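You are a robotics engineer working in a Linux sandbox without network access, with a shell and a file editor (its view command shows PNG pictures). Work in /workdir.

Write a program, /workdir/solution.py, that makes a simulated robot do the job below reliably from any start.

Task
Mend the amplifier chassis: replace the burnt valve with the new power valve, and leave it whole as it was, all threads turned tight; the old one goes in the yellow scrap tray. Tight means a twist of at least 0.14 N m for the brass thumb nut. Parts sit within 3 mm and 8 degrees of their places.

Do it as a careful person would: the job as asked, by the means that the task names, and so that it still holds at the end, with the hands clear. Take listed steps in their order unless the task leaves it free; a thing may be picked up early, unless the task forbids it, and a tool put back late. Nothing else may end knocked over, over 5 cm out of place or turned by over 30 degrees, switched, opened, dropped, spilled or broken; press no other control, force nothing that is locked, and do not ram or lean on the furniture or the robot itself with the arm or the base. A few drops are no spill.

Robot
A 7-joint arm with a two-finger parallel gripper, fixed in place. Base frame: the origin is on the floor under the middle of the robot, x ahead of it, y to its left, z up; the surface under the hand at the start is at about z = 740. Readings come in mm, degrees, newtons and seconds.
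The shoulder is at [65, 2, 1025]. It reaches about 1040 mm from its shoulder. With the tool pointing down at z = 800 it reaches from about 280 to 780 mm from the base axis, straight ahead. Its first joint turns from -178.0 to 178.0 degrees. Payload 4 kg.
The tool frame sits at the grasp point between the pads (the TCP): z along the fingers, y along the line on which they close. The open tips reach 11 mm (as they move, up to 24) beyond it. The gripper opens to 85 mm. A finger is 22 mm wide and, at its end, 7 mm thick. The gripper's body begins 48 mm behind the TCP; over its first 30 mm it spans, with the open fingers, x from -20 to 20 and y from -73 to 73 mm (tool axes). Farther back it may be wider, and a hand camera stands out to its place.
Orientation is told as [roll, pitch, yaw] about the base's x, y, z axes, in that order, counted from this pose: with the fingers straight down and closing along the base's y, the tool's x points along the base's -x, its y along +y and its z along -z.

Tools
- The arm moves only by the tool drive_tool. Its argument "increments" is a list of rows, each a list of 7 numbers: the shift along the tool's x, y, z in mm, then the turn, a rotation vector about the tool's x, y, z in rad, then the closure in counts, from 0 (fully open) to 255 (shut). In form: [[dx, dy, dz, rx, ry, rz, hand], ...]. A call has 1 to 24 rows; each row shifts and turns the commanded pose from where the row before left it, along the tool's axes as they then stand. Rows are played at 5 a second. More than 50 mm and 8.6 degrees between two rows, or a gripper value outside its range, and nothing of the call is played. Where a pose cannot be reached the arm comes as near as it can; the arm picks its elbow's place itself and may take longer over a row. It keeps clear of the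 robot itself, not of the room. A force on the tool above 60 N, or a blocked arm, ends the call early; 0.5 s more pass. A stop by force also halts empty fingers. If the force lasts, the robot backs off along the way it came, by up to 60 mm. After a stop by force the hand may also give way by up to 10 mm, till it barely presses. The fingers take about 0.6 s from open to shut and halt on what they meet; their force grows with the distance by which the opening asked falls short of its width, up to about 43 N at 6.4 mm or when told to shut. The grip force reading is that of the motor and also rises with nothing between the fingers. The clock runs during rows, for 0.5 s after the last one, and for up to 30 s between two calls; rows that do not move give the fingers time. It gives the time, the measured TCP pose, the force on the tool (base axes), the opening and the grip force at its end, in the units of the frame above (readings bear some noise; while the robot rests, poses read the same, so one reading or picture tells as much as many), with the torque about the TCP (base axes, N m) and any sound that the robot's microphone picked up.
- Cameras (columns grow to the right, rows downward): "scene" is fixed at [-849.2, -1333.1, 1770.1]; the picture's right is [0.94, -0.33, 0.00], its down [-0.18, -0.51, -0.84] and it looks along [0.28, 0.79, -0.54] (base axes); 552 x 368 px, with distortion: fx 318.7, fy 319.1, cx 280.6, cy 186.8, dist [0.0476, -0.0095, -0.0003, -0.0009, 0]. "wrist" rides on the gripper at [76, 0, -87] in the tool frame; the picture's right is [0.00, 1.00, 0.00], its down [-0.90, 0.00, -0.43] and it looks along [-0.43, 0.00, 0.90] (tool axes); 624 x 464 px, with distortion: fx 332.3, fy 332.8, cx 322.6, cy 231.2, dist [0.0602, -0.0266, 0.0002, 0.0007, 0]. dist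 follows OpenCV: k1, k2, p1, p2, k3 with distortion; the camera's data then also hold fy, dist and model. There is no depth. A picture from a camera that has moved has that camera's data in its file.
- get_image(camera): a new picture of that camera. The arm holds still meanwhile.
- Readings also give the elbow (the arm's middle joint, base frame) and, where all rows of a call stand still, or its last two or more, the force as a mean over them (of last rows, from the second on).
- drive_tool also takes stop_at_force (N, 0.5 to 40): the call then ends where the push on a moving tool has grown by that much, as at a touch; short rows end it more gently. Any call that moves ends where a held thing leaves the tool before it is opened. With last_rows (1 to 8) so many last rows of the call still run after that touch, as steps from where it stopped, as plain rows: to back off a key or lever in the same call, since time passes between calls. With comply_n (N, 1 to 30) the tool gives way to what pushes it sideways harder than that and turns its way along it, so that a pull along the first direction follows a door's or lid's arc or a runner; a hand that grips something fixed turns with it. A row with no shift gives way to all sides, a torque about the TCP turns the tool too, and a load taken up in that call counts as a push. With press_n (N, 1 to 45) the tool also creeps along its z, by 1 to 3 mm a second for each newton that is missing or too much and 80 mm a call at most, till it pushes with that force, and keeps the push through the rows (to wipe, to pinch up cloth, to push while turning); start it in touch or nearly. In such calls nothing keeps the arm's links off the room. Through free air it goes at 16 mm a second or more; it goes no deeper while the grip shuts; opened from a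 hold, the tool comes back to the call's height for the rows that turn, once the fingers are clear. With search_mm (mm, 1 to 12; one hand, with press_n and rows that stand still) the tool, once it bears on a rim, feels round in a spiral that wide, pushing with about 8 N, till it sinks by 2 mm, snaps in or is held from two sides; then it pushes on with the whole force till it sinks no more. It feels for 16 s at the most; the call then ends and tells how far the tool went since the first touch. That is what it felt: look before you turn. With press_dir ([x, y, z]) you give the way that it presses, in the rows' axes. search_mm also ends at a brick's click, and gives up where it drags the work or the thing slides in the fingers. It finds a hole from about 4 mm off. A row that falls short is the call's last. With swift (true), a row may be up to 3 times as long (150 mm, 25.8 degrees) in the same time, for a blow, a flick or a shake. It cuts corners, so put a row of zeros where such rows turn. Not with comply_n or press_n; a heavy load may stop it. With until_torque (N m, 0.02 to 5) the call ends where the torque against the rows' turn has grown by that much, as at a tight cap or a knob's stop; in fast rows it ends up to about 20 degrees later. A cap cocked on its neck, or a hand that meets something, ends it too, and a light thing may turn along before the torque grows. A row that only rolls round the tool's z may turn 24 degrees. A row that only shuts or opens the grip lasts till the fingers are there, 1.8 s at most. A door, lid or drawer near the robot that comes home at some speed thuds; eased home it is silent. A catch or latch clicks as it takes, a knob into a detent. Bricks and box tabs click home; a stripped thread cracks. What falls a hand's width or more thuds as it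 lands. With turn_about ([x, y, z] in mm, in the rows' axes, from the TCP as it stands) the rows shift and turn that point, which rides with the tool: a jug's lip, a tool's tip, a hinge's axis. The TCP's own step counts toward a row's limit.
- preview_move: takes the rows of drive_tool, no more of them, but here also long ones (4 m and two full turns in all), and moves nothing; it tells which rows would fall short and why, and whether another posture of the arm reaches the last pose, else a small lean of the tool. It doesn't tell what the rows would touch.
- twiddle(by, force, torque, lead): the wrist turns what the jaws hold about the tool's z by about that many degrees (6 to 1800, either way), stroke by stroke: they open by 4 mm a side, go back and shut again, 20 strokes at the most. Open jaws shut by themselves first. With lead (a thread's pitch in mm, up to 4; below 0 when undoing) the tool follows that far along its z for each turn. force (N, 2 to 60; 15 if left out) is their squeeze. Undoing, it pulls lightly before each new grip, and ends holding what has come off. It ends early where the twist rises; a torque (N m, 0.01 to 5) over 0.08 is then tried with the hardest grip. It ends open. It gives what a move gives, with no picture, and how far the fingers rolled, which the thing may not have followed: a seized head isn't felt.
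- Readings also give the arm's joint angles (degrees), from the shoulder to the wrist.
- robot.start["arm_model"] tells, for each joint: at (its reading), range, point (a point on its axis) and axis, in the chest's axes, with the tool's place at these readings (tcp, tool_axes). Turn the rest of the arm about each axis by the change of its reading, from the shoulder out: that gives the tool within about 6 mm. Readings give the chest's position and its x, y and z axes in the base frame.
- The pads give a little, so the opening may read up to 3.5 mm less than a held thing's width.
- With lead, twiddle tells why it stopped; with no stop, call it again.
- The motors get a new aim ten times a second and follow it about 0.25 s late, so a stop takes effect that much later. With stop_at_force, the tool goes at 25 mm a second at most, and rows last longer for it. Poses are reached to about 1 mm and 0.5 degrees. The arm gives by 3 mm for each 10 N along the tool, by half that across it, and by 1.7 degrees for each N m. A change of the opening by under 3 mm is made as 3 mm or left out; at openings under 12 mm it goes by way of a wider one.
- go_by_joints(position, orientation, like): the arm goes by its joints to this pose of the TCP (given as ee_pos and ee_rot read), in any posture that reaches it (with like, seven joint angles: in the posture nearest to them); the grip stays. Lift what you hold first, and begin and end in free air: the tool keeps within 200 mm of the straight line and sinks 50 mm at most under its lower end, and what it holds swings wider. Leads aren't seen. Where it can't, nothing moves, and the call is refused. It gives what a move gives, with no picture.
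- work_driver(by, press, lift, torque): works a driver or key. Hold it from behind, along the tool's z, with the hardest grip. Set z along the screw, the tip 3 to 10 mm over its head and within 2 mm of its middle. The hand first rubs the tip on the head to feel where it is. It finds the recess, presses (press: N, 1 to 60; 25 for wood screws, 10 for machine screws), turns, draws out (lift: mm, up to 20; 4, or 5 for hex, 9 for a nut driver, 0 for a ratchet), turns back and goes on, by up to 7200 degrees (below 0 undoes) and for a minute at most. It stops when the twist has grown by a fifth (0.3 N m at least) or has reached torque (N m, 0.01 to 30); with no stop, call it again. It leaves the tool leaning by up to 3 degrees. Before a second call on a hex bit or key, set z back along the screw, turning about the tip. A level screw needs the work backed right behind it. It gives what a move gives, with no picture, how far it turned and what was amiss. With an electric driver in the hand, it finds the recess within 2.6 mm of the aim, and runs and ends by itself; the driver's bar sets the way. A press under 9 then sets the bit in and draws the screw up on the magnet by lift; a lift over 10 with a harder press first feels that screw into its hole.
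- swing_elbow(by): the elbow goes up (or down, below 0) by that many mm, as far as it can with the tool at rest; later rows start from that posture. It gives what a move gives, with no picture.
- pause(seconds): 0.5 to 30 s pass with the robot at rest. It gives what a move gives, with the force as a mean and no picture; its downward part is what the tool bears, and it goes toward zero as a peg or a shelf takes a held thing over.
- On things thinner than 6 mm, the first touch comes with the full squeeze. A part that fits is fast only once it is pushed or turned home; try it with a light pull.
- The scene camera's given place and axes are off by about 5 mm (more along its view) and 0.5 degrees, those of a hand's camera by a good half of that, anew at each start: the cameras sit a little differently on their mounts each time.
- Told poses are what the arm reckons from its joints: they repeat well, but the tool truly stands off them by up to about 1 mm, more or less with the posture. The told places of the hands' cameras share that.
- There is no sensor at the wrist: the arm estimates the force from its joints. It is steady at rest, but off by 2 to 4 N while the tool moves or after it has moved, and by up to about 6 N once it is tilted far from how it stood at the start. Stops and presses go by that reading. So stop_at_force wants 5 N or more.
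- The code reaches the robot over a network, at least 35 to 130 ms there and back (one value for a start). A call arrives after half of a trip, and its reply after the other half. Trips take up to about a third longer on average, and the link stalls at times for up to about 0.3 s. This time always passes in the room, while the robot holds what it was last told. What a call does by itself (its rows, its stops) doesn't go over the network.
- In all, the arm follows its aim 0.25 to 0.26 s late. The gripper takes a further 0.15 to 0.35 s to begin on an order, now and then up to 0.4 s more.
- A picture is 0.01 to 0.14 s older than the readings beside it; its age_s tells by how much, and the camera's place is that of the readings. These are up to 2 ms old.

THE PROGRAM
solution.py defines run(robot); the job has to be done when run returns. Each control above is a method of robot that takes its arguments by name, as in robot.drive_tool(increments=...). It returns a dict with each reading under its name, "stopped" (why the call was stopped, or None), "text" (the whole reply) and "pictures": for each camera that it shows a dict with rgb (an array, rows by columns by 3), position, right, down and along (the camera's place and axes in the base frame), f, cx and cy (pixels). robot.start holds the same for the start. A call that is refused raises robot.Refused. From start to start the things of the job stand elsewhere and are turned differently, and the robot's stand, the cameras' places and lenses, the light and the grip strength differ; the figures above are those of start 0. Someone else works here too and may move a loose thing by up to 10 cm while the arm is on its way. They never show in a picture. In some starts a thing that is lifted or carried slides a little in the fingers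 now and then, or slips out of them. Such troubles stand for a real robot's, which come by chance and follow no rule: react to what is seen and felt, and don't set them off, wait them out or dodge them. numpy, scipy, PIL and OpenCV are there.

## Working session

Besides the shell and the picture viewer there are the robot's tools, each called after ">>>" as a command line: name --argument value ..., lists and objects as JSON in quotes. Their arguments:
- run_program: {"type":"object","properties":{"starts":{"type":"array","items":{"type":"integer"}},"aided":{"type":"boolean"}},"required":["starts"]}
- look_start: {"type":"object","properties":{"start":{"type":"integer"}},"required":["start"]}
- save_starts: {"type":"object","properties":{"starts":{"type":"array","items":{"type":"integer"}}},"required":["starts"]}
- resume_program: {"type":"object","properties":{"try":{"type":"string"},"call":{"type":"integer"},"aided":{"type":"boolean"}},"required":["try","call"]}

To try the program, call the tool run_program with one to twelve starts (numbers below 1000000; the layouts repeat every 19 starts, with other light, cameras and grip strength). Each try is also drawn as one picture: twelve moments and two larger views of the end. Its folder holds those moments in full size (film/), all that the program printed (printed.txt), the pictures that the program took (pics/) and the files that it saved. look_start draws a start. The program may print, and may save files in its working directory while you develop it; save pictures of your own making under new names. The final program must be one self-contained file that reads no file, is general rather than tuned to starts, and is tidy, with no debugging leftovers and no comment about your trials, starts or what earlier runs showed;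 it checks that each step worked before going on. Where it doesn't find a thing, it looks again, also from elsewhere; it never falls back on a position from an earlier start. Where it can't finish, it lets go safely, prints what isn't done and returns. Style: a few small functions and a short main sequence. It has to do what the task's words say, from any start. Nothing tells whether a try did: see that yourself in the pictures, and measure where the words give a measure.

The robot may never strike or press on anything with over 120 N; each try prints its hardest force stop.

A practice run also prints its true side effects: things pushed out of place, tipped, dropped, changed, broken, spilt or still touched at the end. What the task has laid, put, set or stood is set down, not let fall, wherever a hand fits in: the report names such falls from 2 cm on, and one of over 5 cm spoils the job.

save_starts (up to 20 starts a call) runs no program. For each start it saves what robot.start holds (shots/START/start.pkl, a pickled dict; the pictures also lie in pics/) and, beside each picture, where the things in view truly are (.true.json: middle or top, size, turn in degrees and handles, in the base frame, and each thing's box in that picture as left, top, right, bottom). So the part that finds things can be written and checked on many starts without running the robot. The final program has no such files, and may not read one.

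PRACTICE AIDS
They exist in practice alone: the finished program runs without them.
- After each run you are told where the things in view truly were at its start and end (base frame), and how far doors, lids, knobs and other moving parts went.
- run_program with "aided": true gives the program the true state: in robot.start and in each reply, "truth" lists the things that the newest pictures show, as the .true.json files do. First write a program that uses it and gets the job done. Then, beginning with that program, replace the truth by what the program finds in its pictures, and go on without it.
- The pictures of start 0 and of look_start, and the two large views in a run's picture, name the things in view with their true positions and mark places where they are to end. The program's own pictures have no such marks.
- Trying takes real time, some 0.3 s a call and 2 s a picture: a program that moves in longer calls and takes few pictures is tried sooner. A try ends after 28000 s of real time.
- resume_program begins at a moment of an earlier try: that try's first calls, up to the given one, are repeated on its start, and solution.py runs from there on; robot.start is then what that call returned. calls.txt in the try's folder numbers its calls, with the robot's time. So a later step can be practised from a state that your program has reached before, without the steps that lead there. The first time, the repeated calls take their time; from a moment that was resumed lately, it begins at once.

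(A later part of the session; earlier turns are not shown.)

```bash
cd /workdir; cat src/40_arm.py
```

```text
# ---------------------------------------------------------------- moving the arm

def hand(yaw, tilt=0.0):
    """The hand with its camera looking along yaw; a tilt above 0 leans it so that the camera comes up."""
    return turn("z", yaw) @ turn("y", tilt) @ DOWN


def outward(pose):
    return bearing(pose[:3, 3] - SHOULDER)


def viewpoint(target, distance, yaw, slant):
    """The tool pose that shows the target a little above the picture's middle, clear of the fingers."""
    return shift(*target) @ hand(yaw, -slant) @ inv(CAMERA @ turn("y", 8) @ shift(z=distance))


def unlike(a, b):
    """How far two postures differ, leaving out turns of two joints in line that cancel."""
    d = a - b
    return max(abs(d[0] - d[2]), abs(d[0]) / 3, abs(d[1]), abs(d[4] + d[6]), abs(d[4]) / 2, abs(d[5]))


def higher(q):
    """Two postures that lead up from this one: the shoulder raised, then the hand upright high over the bench."""
    roll = np.clip(q[6] + q[4] * np.cos(np.radians(q[5])), -165, 165)
    ways = [q - (0, 14, 0, 0, 0, 0, 0), np.array([min(outward(tool_pose(q)), 50), 15, 0, 75, 0, 90, roll])]
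    return [angles if mast_room(angles) > 0 else q for angles in ways]


class Arm:
    """The robot, what it holds, and moves that keep clear of the things on the bench."""

    def __init__(self, robot, bench):
        self.robot, self.state, self.bench = robot, robot.start, bench
        self.aim, self.opening = self.pose, self.width
        self.mount = np.zeros(6)
        self.load = self.held = None
        self.whim, self.dice = 0, np.random.default_rng(0)

    @property
    def pose(self):
        pose = shift(*self.state["ee_pos"])
        pose[:3, :3] = Rotation.from_euler("xyz", self.state["ee_rot"], degrees=True).as_matrix()
        return pose @ DOWN

    @property
    def width(self):
        return self.state["gripper_width"]

    @property
    def joints(self):
        return np.array(self.state["joint angles"])

    @property
    def carried(self):
        return self.pose @ self.held

    def carrying(self, pose):
        """The tool pose that brings the load to this pose."""
        return pose @ inv(self.held)

    def note(self, reply):
        self.state = reply
        far, turned = gap(self.aim, self.pose)
        stopped = reply["stopped"] or ""
        if stopped or far > 8 or turned > 4:
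            self.aim = self.pose
        if self.load and ("left the tool" in stopped or self.width < 7):
            name, self.load = self.load, None
            self.bench[name] = self.bench.rest(name, self.carried)
            raise Failed(f"the {name} slipped out of the fingers")
        return stopped

    def row(self, step=np.eye(4), opening=None):
        turned = Rotation.from_matrix(step[:3, :3]).as_rotvec()
        opening = min(self.opening if opening is None else opening, OPEN)
        return [*step[:3, 3].tolist(), *turned.tolist(), round(255 * (1 - opening / OPEN))]

    def move(self, pose, step=35, **options):
        """Go in a straight line; tells why it stopped early, if it did."""
        way = steps_between(self.aim, pose, step)
        for part in (way[i:i + 25] for i in range(0, len(way) - 1, 24)):
            rows, self.aim = [self.row(inv(a) @ b) for a, b in zip(part, part[1:])], part[-1]
            stopped = self.note(self.robot.drive_tool(increments=rows, **options))
            if stopped:
                return stopped
        return ""

    def settle(self, pose):
        """Go to a near pose in free air exactly: a move by joints leaves no error from earlier rows."""
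        self.move(pose, 15)
        self.by_joints(pose, self.joints, 0)

    def press(self, force, **options):
        """Push straight down with that force, then rest where the push has led; tells what was felt and heard."""
        down = (-self.pose[2, :3]).tolist()
        reply = self.robot.drive_tool(increments=[self.row()] * 8, press_n=force, press_dir=down, **options)
        self.note(reply)
        self.by_joints(self.pose, self.joints, 0)
        return reply["text"]

    def spin(self, sense):
        """Turn a nut by one swing of the wrist (sense 1 tightens, -1 undoes), following its thread."""
        roll, lead = turn("z", sense * SWING / 10), shift(z=sense * PITCH * SWING / 360)
        rows = [self.row(step, 0) for step in [np.eye(4)] + [roll] * 10]
        rows += [self.row(step) for step in [np.eye(4), lead] + [inv(roll)] * 10]
        self.aim = self.aim @ lead
        if self.note(self.robot.drive_tool(increments=rows)):
            raise Failed("the hand was stopped while it turned a nut")

    def twiddle(self, by, **options):
        stopped = self.note(self.robot.twiddle(by=by, lead=PITCH * np.sign(by).item(), force=25, **options))
        self.aim = self.pose
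        return stopped

    def grip(self, opening):
        self.opening = opening
        self.note(self.robot.drive_tool(increments=[self.row()] * 2))

    def hold(self, name, pose):
        self.bench.pop(name, None)
        self.load, self.held = name, inv(self.pose) @ pose

    def release(self):
        """Open a little and leave the load where it is."""
        self.bench[self.load], self.load = self.carried, None
        self.grip(self.width + 9)
        self.draw_back()

    def draw_back(self):
        self.move(self.aim @ BACK, 15)

    def look(self, past_load=False):
        """Take a picture, with the fingers blanked out, and the load too if that is not to be seen."""
        picture = self.robot.get_image(camera="wrist")["pictures"]["wrist"]
        blinds = [list(product(*zip(low, high))) for low, high in finger_boxes(self.width)]
        blinds += self.load_points() if past_load else []
        return View(picture, self.mount, [place(self.pose, points) for points in blinds])

    def load_points(self):
        return [place(self.held, POINTS[kind_of(self.load)])] if self.load else []

    def points(self):
        return np.vstack([hand_points(round(self.width)), *self.load_points()])

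    def is_free(self, poses, points, room, but=None):
        solids = self.bench.solids(but)
        return all(clearance(pose, points, solids) >= room for pose in poses)

    def room(self, pose):
        return clearance(pose, self.points(), self.bench.solids())

    def rise(self, pose):
        return max(0, CLEAR_HEIGHT - place(pose, self.points())[:, 2].min())

    def gate(self, pose):
        """The pose over everything from which this one is reached in a straight line; None if there is none."""
        points, here, rise = self.points(), self.room(pose) - 0.5, self.rise(pose)
        inward = unit((SHOULDER - pose[:3, 3]) * (1, 1, 0))
        for room, back in product((8, 3), (0, 40, 80, 130, 180, 240)):
            gate = raised(shift(*back * inward) @ pose, rise)
            way = steps_between(gate, pose, 2.5 * room)
            if np.isfinite(posture(way)[0]) and self.is_free(way, points, min(room, here)):
                return gate
        return None

    def effort(self, tool, kind):
        """How hard it is to bring the fingers, open for a kind of thing, to this pose; inf if it can't be done."""
        way, fingers, things = [tool @ BACK, tool], hand_points(OPENING[kind]), self.bench.things()
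        strain = posture(way)[0]
        return strain if np.isfinite(strain) and all(clearance(pose, fingers, things) > 4 for pose in way) else np.inf

    def choose(self, options, room, but=None):
        """Of the options (cost, tool poses in turn), the poses of the cheapest that is in reach and leaves room.

        With a whim above 0 the costs are blurred by that much, so that a step that keeps failing is done another way.
        """
        ranked = []
        for cost, poses in options:
            strain, q = posture(poses)
            if np.isfinite(cost + strain):
                cost += strain + np.abs(q[0] - self.joints).max() / 200 + self.whim * self.dice.random()
                ranked.append((cost, len(ranked), poses))
        bare, things = hand_points(round(self.width) + (9 if self.load else 0)), self.bench.things(but)
        best, least = None, np.inf
        for cost, _, poses in sorted(ranked):
            if cost < least and self.is_free(poses[::-1], bare, 0.1, but):
                way = [poses[0]] + [pose for a, b in zip(poses, poses[1:]) for pose in steps_between(a, b, 12)[1:]]
                near = min(clearance(pose, bare, things) for pose in way)
                cost += 0.6 * max(0, 6 - near)
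                if cost < least and min(near, self.room(poses[0])) >= room and self.gate(poses[0]) is not None:
                    best, least = poses, cost
        return best

    def goes_straight(self, pose, q):
        """Whether a straight move to the pose is free and leaves the arm near the posture q, as no big turn does."""
        way = steps_between(self.pose, pose)
        strain, angles = posture(way)
        return (np.isfinite(strain) and gap(self.pose, pose)[1] < 55
                and max(unlike(angles[0], self.joints), unlike(angles[-1], q)) < 45
                and self.is_free(way, self.points(), min(8, self.room(way[0]) - 1, self.room(pose) - 1)))

    def travel(self, *poses):
        """Go to the first pose, over everything if need be, in a posture that also serves for the others."""
        pose = poses[0]
        if not self.goes_straight(pose, posture(poses)[1][0]):
            enter = self.gate(pose)
            if enter is None:
                raise Blocked("there is no way to the next pose")
            self.go_up()
            q = posture([enter, *poses])[1][0]
            if self.goes_straight(enter, q):
                self.move(enter)
            if gap(self.pose, enter)[0] > 5 or gap(self.pose, enter)[1] > 3:
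                self.swing(enter, q)
        if max(gap(self.pose, pose)) > 1.5:
            self.move(pose)
        if gap(self.pose, pose)[0] > 6 or gap(self.pose, pose)[1] > 4:
            raise Failed("the arm fell short of its pose")

    def go_up(self):
        gate = self.gate(self.pose)
        if self.rise(self.pose) > 3:
            self.move(raised(self.pose, self.rise(self.pose)) if gate is None else gate)

    def swing(self, pose, q):
        """Go by the joints, by way of higher postures if the direct way is too low or refused; else go straight."""
        for detour in range(3):
            stops = [self.joints, *higher(self.joints)[:detour], *higher(q)[:detour][::-1], q]
            way = [tool_pose(angles) for a, b in zip(stops, stops[1:]) for angles in np.linspace(a, b, 16)]
            if (self.is_free(way, self.points(), min(14, self.room(way[0]) - 1))
                    and all(self.by_joints(tool_pose(angles), angles) for angles in stops[1:-1])
                    and self.by_joints(pose, q)):
                return
        if not self.is_free(steps_between(self.pose, pose), self.points(), 8) or self.move(pose):
            raise Blocked("there is no way to the next pose")

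    def by_joints(self, pose, q, splits=2):
        angles = Rotation.from_matrix((pose @ DOWN)[:3, :3]).as_euler("xyz", degrees=True)
        try:
            reply = self.robot.go_by_joints(position=pose[:3, 3].tolist(), orientation=angles.tolist(), like=q.tolist())
        except self.robot.Refused:
            half = (self.joints + q) / 2
            return splits > 0 and all(self.by_joints(*leg, splits - 1) for leg in ((tool_pose(half), half), (pose, q)))
        self.aim = pose
        self.note(reply)
        return True

    def view_of(self, target, distance, slant=0, yaw=None):
        """Look at a point from about that far, that much off the vertical, and along that yaw if one is given."""
        sights = list(product(range(0, 360, 15), range(-20, 51, 10), (0.85, 1, 1.25)))
        poses = np.array([viewpoint(target, distance * scale, along, off) for along, off, scale in sights])
        hidden = self.bench.buried(target, (poses @ CAMERA)[:, :3, 3])
        costs = [abs(off - slant) / 8 + 3 * abs(scale - 1) + (0 if yaw is None else abs(wrap(along - yaw)) / 20)
                 for along, off, scale in sights]
        poses = self.choose(zip(costs + hidden / 15, poses[:, None]), 15)
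        if poses is None:
            raise Blocked("there is no place to look from")
        self.travel(*poses)
        return self.look(past_load=True)
```

```bash
cd /workdir; cat src/60_handle.py
```

```text
# ---------------------------------------------------------------- ways to hold a part

def top_grasp(name, yaw):
    """The hand straight over a nut or the guard."""
    return shift(z=GRIP_HEIGHT[kind_of(name)]) @ hand(yaw)


def valve_grasp(along, side, lean):
    """The hand on a valve: that far up, the camera that far round from the stripe, leaning off the valve's axis."""
    return shift(z=along) @ hand(90 + side, -lean) @ shift(z=-15)


def stands_up(grasp):
    """Whether a valve in this grasp can be set upright with the hand well over the bench."""
    return grasp[2, 2] < -0.55 and grasp[2, 0] < 0 and grasp[2, 3] > 40


def set_down(name, held, most=80):
    """A held part's pose over a floor at the origin, as near to how it usually lies as the hand can lean.

    A guard on its back stays so, unless it can be leant well past standing on its end to tip onto its feet.
    """
    kind, up = kind_of(name), held[:3, 2]
    if kind == "valve":
        up = unit(up * up[2] - (0, 0, 1))
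    if kind == "guard" and tilt_of(held) < min(115 - most, 65):
        up, most = -up, 90
    leans = np.linspace(min(most, np.degrees(np.arccos(np.clip(-up[2], -1, 1)))), 0, 14)
    axis = unit(np.cross(up, (0, 0, -1)))
    ups = Rotation.from_rotvec(-leans[:, None] * axis, degrees=True).apply((0, 0, -1))
    part = (place(held, POINTS[kind]) @ ups.T).min(axis=0)
    fingers = (hand_points(OPENING[kind] - 4) @ ups.T).min(axis=0) - 1.5
    best = np.argmax(np.minimum(fingers - part, -5))
    pose = DOWN @ twist(np.r_[0, 0, 0, leans[best] * axis]) @ held
    x, y, _ = place(pose, POINTS[kind]).mean(axis=0)
    tipping = 84 * (np.sign(pose[0, 0]) - pose[0, 0]) * np.sign(pose[2, 0]) if kind == "guard" else 0
    return shift(-x - tipping, -y, -min(part[best], fingers[best])) @ pose


def grip_lines(kind):
    """Where the fingers can close on a part, in its frame: (cost, point, direction)."""
    across = circle(0, 0, 0, 1, 28)[:14]
    if kind == "guard":
        return [(abs(x) / 30 + 2 * way[2], (x, 0, -8.5), way) for x in range(-72, 73, 18) for way in np.eye(3)[1:]]
    if kind == "nut":
        return [(0, (0, 0, -4.5), way) for way in across] + [(2, (0, 0, -6.5), np.eye(3)[2])]
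    return [(abs(along - 46) / 10, (0, 0, along), way) for along in (10, 32, 38, 44, 50, 56, 62) for way in across]


def pinches(name, pose):
    """Tool poses (cost, pose) that close on a part where it lies, as deep as its floor lets the fingers go."""
    kind = kind_of(name)
    fingers, tip, floor = hand_points(WIDTH[kind]), fingertip(WIDTH[kind]), lowest(name, pose) + 1.2
    offsets = (0, -6, 6) if kind == "nut" else (0,)
    for (cost, point, way), flip in product(grip_lines(kind), (1, -1)):
        point, y = place(pose, point), flip * pose[:3, :3] @ way
        if abs(y[2]) > 0.46:
            continue
        z, over = unit(y * y[2] - (0, 0, 1)), shift(*point)
        over[:3, :3] = np.c_[np.cross(y, z), y, z]
        for lean, off in product((0, -12, 12, -25, 25, -37, 37, -47, 47, -58, 58), offsets):
            tool = over @ turn("y", lean) @ shift(off, 0, -10 - abs(lean) / 7.5)
            tool = raised(tool, max(0, floor - place(tool, fingers)[:, 2].min()))
            x, _, depth = place(inv(tool), point)
            if abs(x) < 9.5 and depth < tip - 1.5 and place(inv(tool) @ pose, POINTS[kind])[:, 2].min() > -44:
                yield cost + abs(off) / 3 + 4 * abs(y[2]) + (lean / 50) ** 2 + max(0, depth - tip + 6) / 2, tool


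def loose_grasps(name, pose):
    """Grasps (cost, tool pose in the part's frame) of a part that lies anyhow; the cheap ones can set it right."""
    for cost, tool in pinches(name, pose):
        grasp = inv(pose) @ tool
        if name == "new valve":
            yield cost + (((180 - tilt_of(grasp)) / 50) ** 2 if stands_up(grasp) else 10), grasp
        else:
            yield cost + askew(name, set_down(name, inv(grasp))) / 8, grasp


# ---------------------------------------------------------------- taking and setting down

def plan_grasp(arm, name, grasps):
    """Open the fingers for a part; gives the way to the best of the grasps (cost, tool pose in its frame), or None."""
    part = arm.bench[name]
    arm.grip(OPENING[kind_of(name)])
    return arm.choose([(cost, [part @ grasp @ BACK, part @ grasp]) for cost, grasp in grasps], 1.5, name)


def reach_for(arm, name, grasps):
    """Bring the open fingers round a part, making sure on the way that it is still there."""
    bench = arm.bench
    poses = plan_grasp(arm, name, grasps)
    if poses is None:
        raise Missing(f"the {name} is out of reach")
    grasp = inv(bench[name]) @ poses[1]
    arm.travel(*poses)
    first = sight(arm.look(), name, bench[name])
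    arm.settle(between(first @ grasp, first @ grasp @ BACK, 0.7))
    bench[name] = sight(arm.look(), name, first)
    if gap(first, bench[name])[0] > 3:
        raise Failed(f"the {name} has moved")
    if arm.move(bench[name] @ grasp, 5, stop_at_force=10) and gap(arm.pose, bench[name] @ grasp)[0] > 3:
        arm.draw_back()
        raise Failed(f"the fingers met something on their way to the {name}")


def take(arm, name, grasps):
    """Grip a part and lift it straight off its place."""
    reach_for(arm, name, grasps)
    opened = arm.opening
    width = np.ptp(place(inv(arm.pose) @ arm.bench[name], POINTS[kind_of(name)])[:, 1])
    arm.grip(0)
    if not -7 < arm.width - width < 2.5:
        arm.grip(opened)
        arm.draw_back()
        raise Failed(f"the {name} is not between the fingers")
    arm.hold(name, arm.bench[name])
    lift(arm)


def lift(arm):
    name, start = arm.load, arm.aim
    if arm.move(raised(start, 25), 4, stop_at_force=38):
        arm.move(start, 4, stop_at_force=10)
        arm.release()
        raise Failed(f"the {name} does not come free")


def check_load(arm):
    """Measure how the upright load sits in the fingers, down which it may have slid; gives the view."""
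    view, name = arm.look(), arm.load
    leeway = {"nut": (0.5, 0.5, 4, 0, 0, 0), "guard": (2, 2, 3, 1.5, 1.5, 1), "valve": (2, 2, 3, 1.5, 1.5, 1.5)}
    guesses = [raised(arm.carried, -slid) for slid in range(0, 25, 6)]
    pose, quality = fit_pose([view], PARTS[name].outline, guesses, leeway[kind_of(name)])
    if quality < 0.5:
        raise Failed(f"the {name} is not seen in the fingers")
    arm.hold(name, pose)
    return view


def hover(arm, places, height=40, room=0.5):
    """Carry the load to that height over the best of the places (cost, pose); gives that place."""
    tools = [(cost, arm.carrying(pose)) for cost, pose in places]
    poses = arm.choose([(cost, [raised(tool, height), tool, tool @ BACK]) for cost, tool in tools], room)
    if poses is None:
        raise Blocked(f"no place for the {arm.load} is in reach")
    arm.travel(*poses)
    return poses[1] @ arm.held


def height_over(arm, seat):
    return arm.carried[2, 3] - seat[2, 3]


def put_down(arm, places):
    """Set the load down on the best of the places."""
    seat = hover(arm, places, 30, 4.5)
    for _ in range(3):
        arm.move(arm.carrying(raised(seat, -5)), 4, stop_at_force=7)
        if height_over(arm, seat) < 6:
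            break
    if height_over(arm, seat) > 20:
        raise Failed(f"something is in the way of the {arm.load}")
    arm.release()


def touch_down(arm, seat, start):
    """Lower the load from a height over its seat until it touches."""
    arm.settle(arm.carrying(raised(seat, start)))
    arm.move(arm.carrying(raised(seat, -3)), 2, stop_at_force=7)


def lower(arm, seat, start, enough):
    """Lower the load onto its seat, feeling for the way in if it stops short; tells if it is in."""
    touch_down(arm, seat, start)
    if height_over(arm, seat) > enough:
        arm.press(10, search_mm=3)
    return height_over(arm, seat) <= enough


def hazard(bench, x, y):
    """The share of the ground round a place on the board that is off the table or, less bad, close to things."""
    around = np.vstack([circle(x, y, 0, radius, 24) for radius in range(30, 180, 30)])
    close = np.any([solid.aside(place(bench["board"], around)) < 25 for solid in bench.things(floor=MAT)], axis=0)
    return np.mean(np.where(around[:, 1] < -180, 1, 0.3 * close))


def open_places(bench, kind):
    """Level poses (cost, pose) where a kind of part lies free: on the mat or, for the guard, at need beside it."""
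    plan, things = place(USUAL[kind], POINTS[kind]) * (1, 1, 0), bench.things(floor=MAT)
    for y, x in product(range(-110, 111, 20), range(-380, 381, 20)):
        beside, risk = kind == "guard" and abs(x) > 303, hazard(bench, x, y) * (60 if kind == "nut" else 8)
        for yaw in range(0, 360, 30):
            along, across, _ = np.abs(place(flat(x, y, yaw), plan)).T
            inside = min(150 - across.max(), min(along.min() - 316, 430 - along.max()) if beside else 305 - along.max())
            spot = bench["board"] @ flat(x, y, yaw, beside * (TABLE - MAT))
            room = min(inside, clearance(spot, plan, things)) if inside > 4 else 0
            if room > 4:
                far = max(0, norm(spot[:2, 3] - SHOULDER[:2]) - 550)
                yield risk + far / 50 + (40 - room) / 10 + max(0, 10 - room) + 4 * beside, spot


def free_spots(arm, name, tool, held, most):
    """Poses (cost, pose) to which a part is soon carried from this tool pose, first those where it can be retaken."""
    kind, rest, awkward = kind_of(name), set_down(name, held, most), []
    lies = shift(z=GUARD_HEIGHT) if kind == "guard" and tilt_of(rest) < 90 else rest
    again = sorted(loose_grasps(name, lies), key=cost_of)[:2 if askew(name, lies) < 8 else 16]
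    costs, spots = zip(*open_places(arm.bench, kind), (np.inf, tool))
    start, ends = (tool @ held)[:3, 3], (np.array(spots) @ rest)[:, :3, 3]
    crossing = arm.bench.buried(np.r_[start[:2], PLATE - 5], ends * (1, 1, 0) + (0, 0, PLATE - 5), name)
    turns = np.array([gap(tool, spot @ rest @ inv(held))[1] for spot in spots])
    ways = norm(ends[:, :2] - start[:2], axis=1)
    costs = costs + ways / 100 + 5 * (ways < 30) + crossing / 40 + turns / 100 + 1.5 * (turns > 50)
    for i in np.argsort(costs)[:-1]:
        if np.isfinite(arm.effort(spots[i] @ rest @ inv(held), kind)):
            efforts = [cost - again[0][0] + arm.effort(spots[i] @ lies @ grasp, kind) for cost, grasp in again]
            if np.isfinite(efforts).any():
                yield costs[i] + min(efforts), spots[i] @ rest
            else:
                awkward.append((costs[i] + 30, spots[i] @ rest))
    yield from awkward


def sparing_guard(arm, spots):
    """The spots for a nut, dearer where they take the best place from the guard."""
    grasp = min(guard_grasps(arm.bench), key=cost_of)[1]
    wanted = islice(free_spots(arm, "guard", arm.bench["guard"] @ grasp, inv(grasp), 0), 60)
    kept = [solid for _, pose in sorted(wanted, key=cost_of)[:1] for solid in part_solids("guard", 0, pose)]
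    return [(cost - min(20, clearance(spot, POINTS["nut"], kept)), spot) for cost, spot in spots]


def park(arm):
    """Set the load down on a free place, with the hand leaning less if it has to."""
    for most in (80, 66, 45, 20):
        spots = islice(free_spots(arm, arm.load, arm.pose, arm.held, most), 250)
        if arm.load in STUDS and arm.bench.is_mounted("guard"):
            spots = sparing_guard(arm, spots)
        with suppress(Blocked):
            return put_down(arm, spots)
    raise Failed(f"there is no room for the {arm.load}")


def lies_ready(name, pose):
    return askew(name, pose) < 1 and lowest(name, pose) < MAT + 2


def lay_out(arm, name, grasps):
    """See to it that a nut or the guard, unless it is mounted, lies level where grasps(bench) can take it."""
    bench = arm.bench
    for _ in range(5):
        locate(arm, name)
        if bench.is_mounted(name) or lies_ready(name, bench[name]) and plan_grasp(arm, name, grasps(bench)):
            return
        take(arm, name, loose_grasps(name, bench[name]))
        park(arm)
    raise Failed(f"the {name} could not be laid the right way up")
```

```bash
cd /workdir; cat src/70_job.py
```

```text
# ---------------------------------------------------------------- the new valve

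def standing_grasps(sides):
    return [(abs(side) / 20 + abs(lean - 20) / 15 + (along - 46) / 8, valve_grasp(along, side, lean))
            for side in sides for lean in (15, 20, 25, 35, 45) for along in (46, 50, 54, 58)]


def plugging_grasps(bench):
    """Grasps that show the camera the stripe and leave the hand room at the socket."""
    solids = chassis_solids(bench["chassis"]) + Bench.shapes["valve"](bench["good valve"])
    fingers, grasps = hand_points(OPENING["valve"]), []
    for cost, grasp in standing_grasps(range(-30, 31, 10)):
        tool = bench.seat("new valve") @ grasp
        room = min(clearance(pose, fingers, solids) for pose in steps_between(tool, tool @ BACK, 14))
        if room > 2.5:
            grasps.append((cost + posture([raised(tool, 40), tool])[0] + 0.6 * max(0, 6 - room), grasp))
    return [(cost, grasp) for cost, grasp in grasps if np.isfinite(cost)]


def check_stripe(arm, view):
    """Note how the upright valve is turned in the fingers; tells if the view shows its stripe for that."""
    striped = with_stripe(view, arm.carried)
    if striped is not None:
        arm.hold(arm.load, striped)
    return striped is not None


def stand_in_block(arm):
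    """Stand the held valve in its block, turned as far as the arm allows to where it is easily taken for the socket."""
    block, grasps = arm.bench["block"], sorted(plugging_grasps(arm.bench), key=cost_of)[:50]
    places = [flat(*block[:2, 3], yaw, BLOCK_TOP) for yaw in range(0, 360, 10)]
    hover(arm, [(0, pose) for pose in places], 45)
    check_stripe(arm, check_load(arm))
    efforts = [(min(cost + arm.effort(pose @ grasp, "valve") for cost, grasp in grasps), pose) for pose in places]
    seat = hover(arm, [(min(cost + gap(pose, other)[1] / 4 for cost, other in efforts), pose) for pose in places], 45)
    for _ in range(3):
        seen = BLOCK.sight(check_load(arm), block, 12)
        arm.bench["block"] = block = block if seen is None else seen
        seat[:2, 3] = block[:2, 3]
        if lower(arm, seat, 18, 4):
            return arm.release()
        arm.move(arm.carrying(raised(seat, 45)), 5)
    raise Failed("the new valve does not go into its block")


def put_by(arm):
    """Free the hand: the new valve goes into its block if it can, anything else onto the mat."""
    if arm.load == "new valve" and stands_up(inv(arm.held)):
        with suppress(Failed):
            stand_in_block(arm)
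    if arm.load:
        park(arm)


def ready_spare(arm):
    """Get the new valve to stand in its block so that it can be taken for the socket; gives the grasps for that."""
    bench, name = arm.bench, "new valve"
    grasps = plugging_grasps(bench)
    for _ in range(8):
        locate(arm, name)
        if is_over(bench[name], bench["block"]) and plan_grasp(arm, name, grasps) is not None:
            return grasps
        standing = is_upright(bench[name])
        take(arm, name, standing_grasps(range(-180, 180, 10)) if standing else loose_grasps(name, bench[name]))
        put_by(arm)
    raise Failed("the new valve could not be set upright")


def push_home(arm, socket):
    """Push the held valve down the rest of its way; tells if it is home."""
    for force in (32, 40):
        if 1.5 < height_over(arm, socket) < 12.5 and "snap" in arm.press(force):
            break
    return height_over(arm, socket) < 2.5


def plug_in(arm):
    """Push the held valve into the socket, stripe to the front and a little to the back so that its key clears."""
    socket = arm.bench.seat("new valve")
    hover(arm, [(0, socket)], 45)
    for aside in ((0, 1.2), (0, 2.2), (1, 1.2), (-1, 1.2), (0, 0), (0, 1.2, 3), (0, 1.2, -3)):
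        view = check_load(arm)
        seat = SOCKET.sight(view, socket, 10)
        if seat is None or not check_stripe(arm, view):
            raise Failed("the socket or the valve's stripe is not where it should be")
        room = clearance(arm.carrying(seat), hand_points(round(arm.width)), arm.bench.things())
        if place(inv(arm.held), (0, 0, 15))[2] > 62 or room < -1:
            raise Failed("the new valve has shifted too far in the fingers")
        touch_down(arm, seat @ flat(*aside), 17)
        if push_home(arm, seat):
            check_load(arm)
            arm.settle(arm.carrying(flat(*seat[:2, 3], yaw_of(arm.carried), arm.carried[2, 3])))
            return arm.release()
        arm.move(raised(arm.pose, 40 - height_over(arm, seat)), 4)
    raise Failed("the new valve does not go into its socket")


def fit_spare(arm):
    """Plug the new valve into the free socket and see that it stands home, upright and stripe to the arrow."""
    bench, name = arm.bench, "new valve"
    if not bench.is_mounted(name):
        take(arm, name, ready_spare(arm))
        plug_in(arm)
    for tilt in (2.5, 4, 6):
        locate(arm, name)
        if not bench.is_mounted(name):
            break
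        if bench[name][2, 3] < SOCKET_TOP + 2 and tilt_of(bench[name]) < tilt:
            return
        reach_for(arm, name, standing_grasps(range(-90, 91, 10)))
        arm.grip(0)
        arm.hold(name, bench[name])
        arm.settle(arm.carrying(flat(*arm.carried[:2, 3], yaw_of(arm.carried), arm.carried[2, 3])))
        arm.press(32)
        arm.release()
    raise Failed("the new valve is not home in its socket")


# ---------------------------------------------------------------- the burnt valve

def tray_places(arm):
    """Poses (cost, pose) for the held valve on the tray's floor, level or with one end a little raised."""
    tray = arm.bench["tray"]
    for rest in (set_down(arm.load, arm.held, lean) for lean in range(25, 70, 10)):
        for yaw in range(0, 360, 10):
            pose = flat(*tray[:2, 3], yaw_of(tray) + yaw, TRAY_FLOOR) @ rest
            if askew(arm.load, pose) < 25 and clearance(pose, POINTS["valve"], tray_solids(tray)[1:]) > 4:
                yield askew(arm.load, pose) / 5, pose


def scrap(arm):
    """Pull the burnt valve, or pick it up, until it is seen to lie in the tray."""
    bench, name = arm.bench, "burnt valve"
    for _ in range(4):
        find_tray(arm)
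        if not bench.is_mounted(name):
            locate(arm, name)
        if np.all(np.abs(place(inv(bench["tray"]) @ bench[name], [(0, 0, 0), (0, 0, 64)])) < (60, 45, 20)):
            return
        upright = [(abs(side) / 60 + (45 - lean) / 5 + (along - 48) / 8, valve_grasp(along, side, lean))
                   for side in range(-180, 180, 10) for lean in (25, 35, 45) for along in (48, 52, 56)]
        take(arm, name, upright if is_upright(bench[name]) else loose_grasps(name, bench[name]))
        find_tray(arm)
        put_down(arm, tray_places(arm))
    raise Failed("the burnt valve does not stay in the tray")


def remove_burnt_valve(arm):
    """Scrap the burnt valve; if it is out and gets lost from sight, it is looked for again at the end."""
    with suppress(Missing):
        scrap(arm)
    if arm.bench.is_mounted("burnt valve"):
        raise Failed("the burnt valve is still in its socket")


# ---------------------------------------------------------------- guard and nuts

def guard_grasps(bench):
    grasps = top_grasp("guard", 0), top_grasp("guard", 180)
    return [(min(posture([bench.seat("guard") @ grasp])[0], 50), grasp) for grasp in grasps]


def remove_guard(arm):
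    if arm.bench.is_mounted("guard"):
        take(arm, "guard", [(cost, raised(grasp, -9)) for cost, grasp in guard_grasps(arm.bench)])
        park(arm)
    lay_out(arm, "guard", guard_grasps)
    if arm.bench.is_mounted("guard"):
        raise Failed("the guard is still on its studs")


def fit_guard(arm):
    bench = arm.bench
    lay_out(arm, "guard", guard_grasps)
    if not bench.is_mounted("guard"):
        take(arm, "guard", guard_grasps(bench))
        seat = hover(arm, [(yaw, bench.seat("guard") @ turn("z", yaw)) for yaw in (0, 180)], 45)
        check_load(arm)
        if not lower(arm, seat, 22, 2.5):
            arm.move(raised(arm.pose, 30), 5)
            raise Failed("the guard does not go onto its studs")
        arm.release()


def turning_grasp(bench, name, sense):
    """The grasp of a nut from which the wrist has a whole swing left in that sense."""
    return top_grasp(name, outward(bench.seat(name)) - 60 * sense - yaw_of(bench[name]))


def nut_grasps(name, bench):
    return [(abs(off) / 40, turn("z", off) @ turning_grasp(bench, name, 1)) for off in range(-180, 180, 15)]


def unscrew(arm, name):
    """Turn a nut up its stud till it comes off in the fingers."""
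    bench = arm.bench
    reach_for(arm, name, [(0, turning_grasp(bench, name, -1))])
    while bench[name][2, 3] < NUT_TOP + THREAD - PITCH:
        arm.spin(-1)
        bench[name] = raised(bench[name], PITCH * SWING / 360)
    if not any("come off" in arm.twiddle(-720) for _ in range(2)):
        arm.grip(OPENING["nut"])
        arm.draw_back()
        raise Failed(f"the {name} does not come off")
    arm.opening = 0
    arm.hold(name, arm.pose @ inv(top_grasp(name, 0)))
    lift(arm)


def remove_nut(arm, name):
    """Undo a nut and park it; one that falls out of reach may have to wait till the chassis is open."""
    if arm.bench.is_mounted(name):
        unscrew(arm, name)
        park(arm)
    with suppress(Missing):
        lay_out(arm, name, partial(nut_grasps, name))
    if arm.bench.is_mounted(name):
        raise Failed(f"the {name} is still on its stud")


def gather_nuts(arm):
    for name in STUDS:
        if not lies_ready(name, arm.bench[name]):
            lay_out(arm, name, partial(nut_grasps, name))


def set_on_stud(arm, name):
    """Bring a nut onto the start of its thread and leave the open fingers round it."""
    bench = arm.bench
    take(arm, name, nut_grasps(name, bench))
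    stud = raised(bench.seat(name), THREAD)
    seat = hover(arm, [(0, flat(*stud[:2, 3], yaw_of(hand(outward(stud) - 60) @ arm.held), stud[2, 3]))], 35)
    check_load(arm)
    if not lower(arm, seat, 13, 3):
        arm.move(raised(arm.pose, 30), 5)
        raise Failed(f"the {name} does not go onto its stud")
    bench[name], arm.load = flat(*arm.carried[:2, 3], 0, stud[2, 3]), None
    arm.grip(WIDTH["nut"] + 10)
    arm.settle(bench[name] @ turning_grasp(bench, name, 1))


def tighten(arm, name):
    """Turn the nut between the fingers down until a further twist no longer moves it."""
    bench = arm.bench
    while bench[name][2, 3] > NUT_TOP + 1.2 * PITCH:
        arm.spin(1)
        bench[name] = raised(bench[name], -PITCH * SWING / 360)
    bench[name] = flat(*bench[name][:2, 3], 0, NUT_TOP)
    tight = False
    for _ in range(8):
        was_tight, tight = tight, "torque" in arm.twiddle(720, torque=TIGHT)
        if was_tight and tight and abs(arm.state["fingers rolled"]) < 90:
            return arm.draw_back()
        if arm.width < WIDTH["nut"] / 2:
            break
        arm.move(raised(arm.pose, NUT_TOP + GRIP_HEIGHT["nut"] - arm.pose[2, 3]))
    arm.draw_back()
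    raise Failed(f"the {name} does not get tight")


def fit_nut(arm, name):
    lay_out(arm, name, partial(nut_grasps, name))
    if arm.bench.is_mounted(name):
        reach_for(arm, name, [(0, turning_grasp(arm.bench, name, 1))])
    else:
        set_on_stud(arm, name)
    tighten(arm, name)


# ---------------------------------------------------------------- the job

def attempt(arm, step):
    """Do a step; if it fails, look where the chassis is now, free the hand and go on from the state reached."""
    for arm.whim in (0, 0, 2, 4, 6, 8):
        try:
            put_by(arm)
            return step(arm)
        except (Failed, arm.robot.Refused) as failure:
            print(f"Trouble: {failure}.")
        if step is not survey:
            with suppress(Failed, arm.robot.Refused):
                find_chassis(arm)
                if not arm.load:
                    arm.grip(OPENING["guard"])
    raise Failed("the step keeps failing")


def hands_clear(arm):
    """Set down what is held, where it is if there is no better place, and go up."""
    with suppress(Failed, arm.robot.Refused):
        put_by(arm)
    if arm.load:
        arm.move(raised(arm.pose, TABLE - lowest(arm.load, arm.carried)), 5, stop_at_force=7)
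        arm.release()
    arm.go_up()
    arm.move(raised(arm.pose, 40))


def run(robot):
    arm = Arm(robot, Bench())
    steps = [("find the things", survey),
             ("stand the new valve ready", ready_spare),
             *[(f"take off the {name}", partial(remove_nut, name=name)) for name in STUDS],
             ("take off the guard", remove_guard),
             ("tell which valve is burnt", tell_valves_apart),
             ("take out the burnt valve", remove_burnt_valve),
             ("have both nuts at hand", gather_nuts),
             ("plug in the new valve", fit_spare),
             ("put the guard back", fit_guard),
             *[(f"tighten the {name}", partial(fit_nut, name=name)) for name in STUDS],
             ("see the burnt valve lie in the tray", scrap)]
    try:
        while steps:
            attempt(arm, steps[0][1])
            del steps[0]
        print("The amplifier is mended.")
    except (Failed, robot.Refused):
        print("Not done: " + "; ".join(task for task, _ in steps) + ".")
    with suppress(Failed, robot.Refused):
        hands_clear(arm)
```

```bash
cd /workdir; cat src/30_view.py
```

```text
# ---------------------------------------------------------------- pictures

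def balanced(rgb):
    """A picture without its colour cast, as judged from what is nearly grey in it."""
    tints = (rgb + 8) / (rgb[..., 1:2] + 8)
    grey = np.vstack([tints[np.abs(tints - 1).max(axis=2) < 0.14], (1, 1, 1)])
    return np.float32((rgb + 8) / np.median(grey, axis=0) - 8)


class View:
    """A picture of the hand camera, corrected for its mounting error and blank where the blinds hide the bench."""

    def __init__(self, picture, mount, blinds):
        self.rgb = balanced(cv2.GaussianBlur(picture["rgb"].astype(np.float32), (0, 0), 0.7))
        self.told = shift(*picture["position"])
        self.told[:3, :3] = Rotation.from_matrix(
            np.c_[picture["right"], picture["down"], picture["along"]]).as_matrix()
        self.focal = np.array([picture["f"], picture.get("fy", picture["f"])])
        self.centre = np.array([picture["cx"], picture["cy"]])
        self.lens = picture.get("dist", np.zeros(5))
        self.camera = self.told @ twist(mount)
        hidden = np.zeros(self.rgb.shape[:2], np.uint8)
        for points in blinds:
            cv2.fillConvexPoly(hidden, cv2.convexHull(np.int32(np.round(self.pixels(points)))), 1)
        self.rgb[cv2.dilate(hidden, np.ones((5, 5))) > 0] = np.nan

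    def pixels(self, points, camera=None):
        local = place(inv(self.camera if camera is None else camera), points)
        xy = np.clip(local[..., :2] / np.maximum(local[..., 2:], 1.0), -1.6, 1.6)
        x, y = xy[..., 0], xy[..., 1]
        k1, k2, p1, p2, k3 = self.lens
        r2 = x * x + y * y
        bent = xy * (1 + r2 * (k1 + r2 * (k2 + r2 * k3)))[..., None]
        bent += np.stack([2 * p1 * x * y + p2 * (r2 + 2 * x * x), p1 * (r2 + 2 * y * y) + 2 * p2 * x * y], -1)
        return bent * self.focal + self.centre

    def at_pixels(self, pixels):
        """The colours at a 2-D array of pixels; NaN outside the picture and where it is blank."""
        return cv2.remap(self.rgb, np.float32(pixels), None, cv2.INTER_LINEAR,
                         borderMode=cv2.BORDER_CONSTANT, borderValue=(np.nan,) * 3)

    def colours(self, points):
        return self.at_pixels(self.pixels(points))


def nearest_edges(view, outline, reach):
    """For each piece of an outline: its normal, how far along it the strongest near edge lies, and its strength."""
    a, b = view.pixels(outline).transpose(1, 0, 2)
    normal = unit((b - a)[:, ::-1] * (1, -1))
    steps = np.arange(-reach - 0.75, reach + 0.76, 0.25)
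    profile = np.mean([view.at_pixels((a + (b - a) * part)[:, None] + steps[:, None] * normal[:, None])
                       for part in (0.2, 0.5, 0.8)], axis=0)
    profile = np.sqrt(profile + 4)
    slope = np.nan_to_num(norm(profile[:, 4:] - profile[:, :-4], axis=2))
    peak = (slope[:, 1:-1] >= slope[:, :-2]) & (slope[:, 1:-1] > slope[:, 2:])
    steps, slope = steps[3:-3], slope[:, 1:-1] * peak
    best = np.argmax(slope * np.exp(-0.5 * (steps / reach) ** 2), axis=1)
    seen = np.isfinite(profile).all(axis=(1, 2))
    return normal, steps[best], np.where(seen, slope[np.arange(len(best)), best], np.nan)


def edge_pulls(view, outline, poses, reach):
    """For each piece of the outline at the first pose: the way to its edge, its weight, and its way at the others."""
    shape = outline(place(inv(poses[0]), view.camera[:3, 3]))
    normal, miss, strength = nearest_edges(view, place(poses[0], shape), reach)
    across = np.array([dot(view.pixels(place(pose, shape.mean(axis=1))), normal) for pose in poses])
    return np.c_[miss, strength, (across[1:] - across[0]).T]


def fit_edges(views, outline, guess, axes, numbers):
    """Shift and turn a pose along the axes till its outline lies on edges; also gives the share of it that does."""
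    count = len(axes)
    for reach in (12, 8, 5, 5, 3, 2, 1.5)[numbers.any() * 2:]:
        poses = [nudged(guess, (numbers + nudge) @ axes) for nudge in (np.zeros(count), *(np.eye(count) / 10))]
        pulls = np.nan_to_num(np.vstack([edge_pulls(view, outline, poses, reach) for view in views]))
        miss, trust, slope, step = pulls[:, 0], np.clip(pulls[:, 1] / 0.8, 0, 1), pulls[:, 2:] * 10, np.zeros(count)
        for _ in range(6):
            weighted = slope.T * trust / (1 + trust * (2 * (slope @ step - miss) / reach) ** 2) ** 1.4
            step = np.linalg.solve(weighted @ slope + np.eye(count), weighted @ miss - numbers)
        numbers = numbers + step
    pose = nudged(guess, numbers @ axes)
    strength = np.concatenate([edge_pulls(view, outline, [pose], 1)[:, 1] for view in views])
    return pose, np.sum(strength > 0.25) / max(np.isfinite(strength).sum(), 0.4 * len(strength))


def fit_pose(views, outline, guesses, leeway, possible=lambda pose: True):
    """The best possible fit near any of the guesses, within a leeway of shifts and turns (0: fixed), and its match."""
    axes = np.diag(leeway)[np.flatnonzero(leeway)]
    best, most = guesses[0], 0
    for start in [np.zeros(len(axes)), *(0.6 * np.eye(len(axes))), *(-0.6 * np.eye(len(axes)))]:
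        for guess in guesses:
            pose, quality = fit_edges(views, outline, guess, axes, start)
            if quality > most + 0.03 and possible(pose):
                best, most = pose, quality
        if most > 0.85:
            break
    return best, most


def grid(half, pitch):
    axis = np.arange(-(half // pitch), half // pitch + 1) * float(pitch)
    return np.meshgrid(axis, axis)


def contrast(values, spread, full):
    """How far each value lies over those around it, from -1 to 1; 0 where nothing is seen."""
    seen = np.isfinite(values)
    mean = (cv2.GaussianBlur(np.nan_to_num(values), (0, 0), spread)
            / (cv2.GaussianBlur(np.float32(seen), (0, 0), spread) + 1e-6))
    return np.nan_to_num(np.clip((values - mean) / full, -1, 1))


def band(x, y, half_x, half_y, inner, outer):
    """1 where a point lies between two distances from the border of a rectangle (inside is below 0)."""
    out = np.maximum(np.abs(x) - half_x, np.abs(y) - half_y)
    return 1.0 * ((out >= inner) & (out < outer))


def ring(x, y, inner, outer):
    return 1.0 * ((np.hypot(x, y) >= inner) & (np.hypot(x, y) < outer))


@dataclass
class Kind:
    """How a thing looks from above: its outline, and colour features with where they are high or low around it."""
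    name: str
    outline: object
    cues: list
    size: float
    pitch: float
    yaws: range
    distance: float
    least: float
    quality: float = 0.5
    leeway: tuple = (10, 10, 0, 0, 0, 5)
    rests: tuple = ()

    def search(self, view, plane, half):
        """The matches on a level plane, within half of its origin, as (score, pose) from the best one down."""
        x, y = grid(half + self.size, self.pitch)
        colours = np.log(view.colours(place(plane, np.dstack([x, y, 0 * x]))) + 8).transpose(2, 0, 1)
        features = [np.float32(feature(*colours)) for feature, _ in self.cues]
        u, v = grid(self.size, self.pitch)
        best, best_yaw = np.full(x.shape, -1.0), np.zeros(x.shape)
        for yaw in self.yaws:
            c, s = np.cos(np.radians(yaw)), np.sin(np.radians(yaw))
            score = np.min([correlate(feature, weights(c * u + s * v, c * v - s * u))
                            for feature, (_, weights) in zip(features, self.cues)], axis=0)
            best_yaw[score > best] = yaw
            best = np.maximum(best, score)
        best[np.maximum(np.abs(x), np.abs(y)) > half] = -1
        while True:
            at = np.unravel_index(np.argmax(best), best.shape)
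            yield best[at], plane @ flat(x[at], y[at], best_yaw[at])
            best[np.hypot(x - x[at], y - y[at]) < max(self.size / 5, 15)] = -1

    def matches(self, view, plane, half):
        return islice(takewhile(lambda match: match[0] > self.least, self.search(view, plane, half)), 12)

    def sight(self, view, guess, half):
        """The thing's pose within half of the guess and level with it, or None."""
        best, most = None, 0
        for score, pose in islice(self.matches(view, guess, half), 4):
            pose = facing(pose, yaw_of(guess)) if self.yaws.stop == 180 else pose
            pose, quality = fit_pose([view], self.outline, [pose], self.leeway)
            pose[2, 3] = guess[2, 3]
            if quality > self.quality and score + quality > most:
                best, most = pose, score + quality
        return best


def correlate(feature, weights):
    weights = np.where(weights > 0, weights / weights.clip(0).sum(), weights / (-weights).clip(0).sum()) / 2
    return cv2.filter2D(feature, -1, np.float32(weights), borderType=cv2.BORDER_CONSTANT)


def warm(r, g, b):
    return contrast(np.minimum(r - b, 0.5) + 0.3 * g.clip(4.2), 6, 0.1)


def yellow(r, g, b):
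    return contrast(2 * g - b - 0.5 * r, 10, 0.25)


def red(r, g, b):
    return contrast(r - g, 12, 0.15)


def holds(margin):
    """1 where a test of colour is passed by a margin of 1, and -1 where it is failed so or nothing is seen."""
    return np.nan_to_num(np.clip(margin, -1, 1), nan=-1)


def brown(r, g, b):
    return holds(np.minimum((0.13 - np.abs(r - g - 0.2)) / 0.05, (r - 2 * g + b + 0.04) / 0.04))


def rusty(r, g, b):
    return holds((0.2 - np.abs(r - g - 0.42)) / 0.08)


def brassy(r, g, b):
    return holds((g - b + 1.2 * np.clip(g - 5.2, 0, None) - 0.4) / 0.1)


def white(r, g, b):
    return holds((b - 4.85) / 0.3)


def dark(r, g, b):
    disc = cv2.getStructuringElement(cv2.MORPH_ELLIPSE, (21, 21))
    spots = cv2.morphologyEx(cv2.medianBlur(np.nan_to_num(g), 3), cv2.MORPH_BLACKHAT, disc)
    return np.clip(spots / 0.3 - 0.5, 0, 2) * np.nan_to_num(np.clip((0.5 - r + b) / 0.2, 0, 1))


BOARD = Kind("board", lambda eye: pieces(*rectangle(0, 0, 0, 602, 292, 30)),
             [(warm, lambda x, y: band(x, y, 301, 146, 0, 30) - band(x, y, 301, 146, -30, 0))],
             385, 6, range(0, 180, 2), 560, 0.4, leeway=(10, 10, 6, 0, 0, 5))
CHASSIS = Kind("chassis", chassis_outline,
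               [(warm, lambda x, y: (band(x, y - 30, 130, 70, -12, 0) - band(x, y - 30, 130, 70, 3, 15)) * (y < 40)),
                (lambda r, g, b: contrast(r + g - b, 12, 0.3),
                 lambda x, y: band(x, y - 15, 120, 15, -15, 0) - band(np.abs(x) - 92, y - 72, 28, 18, -18, 0))],
               190, 3, range(0, 360, 3), 330, 0.2, 0.72, (10, 10, 5, 0, 0, 5))
BLOCK = Kind("block", block_outline, [(warm, lambda x, y: band(x, y, 26, 26, -8, 0) - band(x, y, 26, 26, 2, 8))],
             50, 2, range(-10, 11, 2), 220, 0.3)
TRAY = Kind("tray", lambda eye: pieces(*rectangle(0, 0, 0, 129, 99)),
            [(yellow, lambda x, y: band(x, y, 65, 50, -12, 0) - band(x, y, 65, 50, 3, 18))],
            110, 3, range(0, 180, 3), 300, 0.4, 0.75, (10, 10, 5, 0, 0, 5))
SOCKET = Kind("socket", socket_outline,
              [(lambda r, g, b: contrast(g, 10, 0.3), lambda x, y: ring(x, y, 5.5, 15) - ring(x, y, 0, 3.5))],
              16, 0.5, range(1), 180, 0.3, leeway=(5, 5, 0, 0, 0, 0))
GUARD = Kind("guard", guard_outline, [(red, lambda x, y: band(x, y, 84, 23, -9, 0) - band(x, y, 84, 23, 2, 12))],
             104, 2, range(0, 180, 2), 250, 0.25, 0.6,
             rests=tuple(turn("y", pitch) @ turn("x", roll) @ shift(z=GUARD_HEIGHT / 2)
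                         for pitch in range(-45, 46, 15) for roll in (0, 90, 180, 270)))
NUT = Kind("nut", nut_outline, [(brassy, lambda x, y: ring(x, y, 3.5, 9) - ring(x, y, 13, 17))],
           20, 1, range(1), 180, 0.45, 0.68, (5, 5, 0, 0, 0, 0),
           tuple(turn("z", yaw) @ turn("y", tilt) @ shift(z=NUT_HEIGHT / 2)
                 for yaw, tilt in [(0, 0), (0, 180), *product(range(0, 360, 30), (47, 90))]))
VALVE_RESTS = tuple(turn("y", pitch) @ LYING for pitch in range(-39, 40, 13))
SPARE = Kind("new valve", valve_outline,
             [(brown, lambda x, y: band(x + 21, y, 10, 15, -12, 0) - band(x - 10, y, 18, 10, -12, 0)
               - band(x + 21, y, 10, 15, 3, 9) * (np.abs(y) > 15)),
              (dark, lambda x, y: ring(x - 32, y, 0, 13) * (x > 33) - ring(x - 32, y, 17, 24) * (x > 28)
               - band(x - 14, y, 11, 8, -12, 0))],
             60, 1.5, range(0, 360, 4), 220, 0.35, 0.65, rests=VALVE_RESTS)
BURNT = Kind("burnt valve", partial(valve_outline, burnt=True),
             [(rusty, lambda x, y: band(x - 11, y, 20, 12, -12, 0) - band(x - 11, y, 20, 13, 2, 10)),
              (white, lambda x, y: ring(x - 32, y, 0, 11) * (x > 34) - band(x - 10, y, 18, 10, -12, 0))],
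             60, 1.5, range(0, 360, 4), 220, 0.45, 0.6, rests=VALVE_RESTS)
PARTS = {"guard": GUARD, "new valve": SPARE, "burnt valve": BURNT, **dict.fromkeys(STUDS, NUT)}


def with_stripe(view, valve):
    """The upright valve's pose turned so that its white stripe points along -y; None if the stripe is not in sight."""
    eye = bearing(place(inv(valve), view.camera[:3, 3]))
    angles = eye + np.arange(-90.0, 91.0)
    around = 15.4 * np.c_[np.cos(np.radians(angles)), np.sin(np.radians(angles)), 0 * angles]
    blue = np.median(view.colours(place(valve, [around + (0, 0, z) for z in range(4, 17)]))[..., 2], axis=0)
    blue = np.nan_to_num(blue, nan=255)
    ratio = (blue[14:-14] + 8) / (np.maximum(blue[:-28], blue[28:]) + 8)
    at = np.argmax(ratio)
    if not 1.6 < ratio[at] or np.isnan(view.colours(place(valve, [[around[at + 14] + (0, 0, 10)]]))).any():
        return None
    window = slice(at, at + 29)
    weights = np.clip(blue[window] - (blue[at + 14] + max(blue[at], blue[at + 28])) / 2, 0, None)
    return valve @ turn("z", np.average(angles[window], weights=weights) + 90)
```

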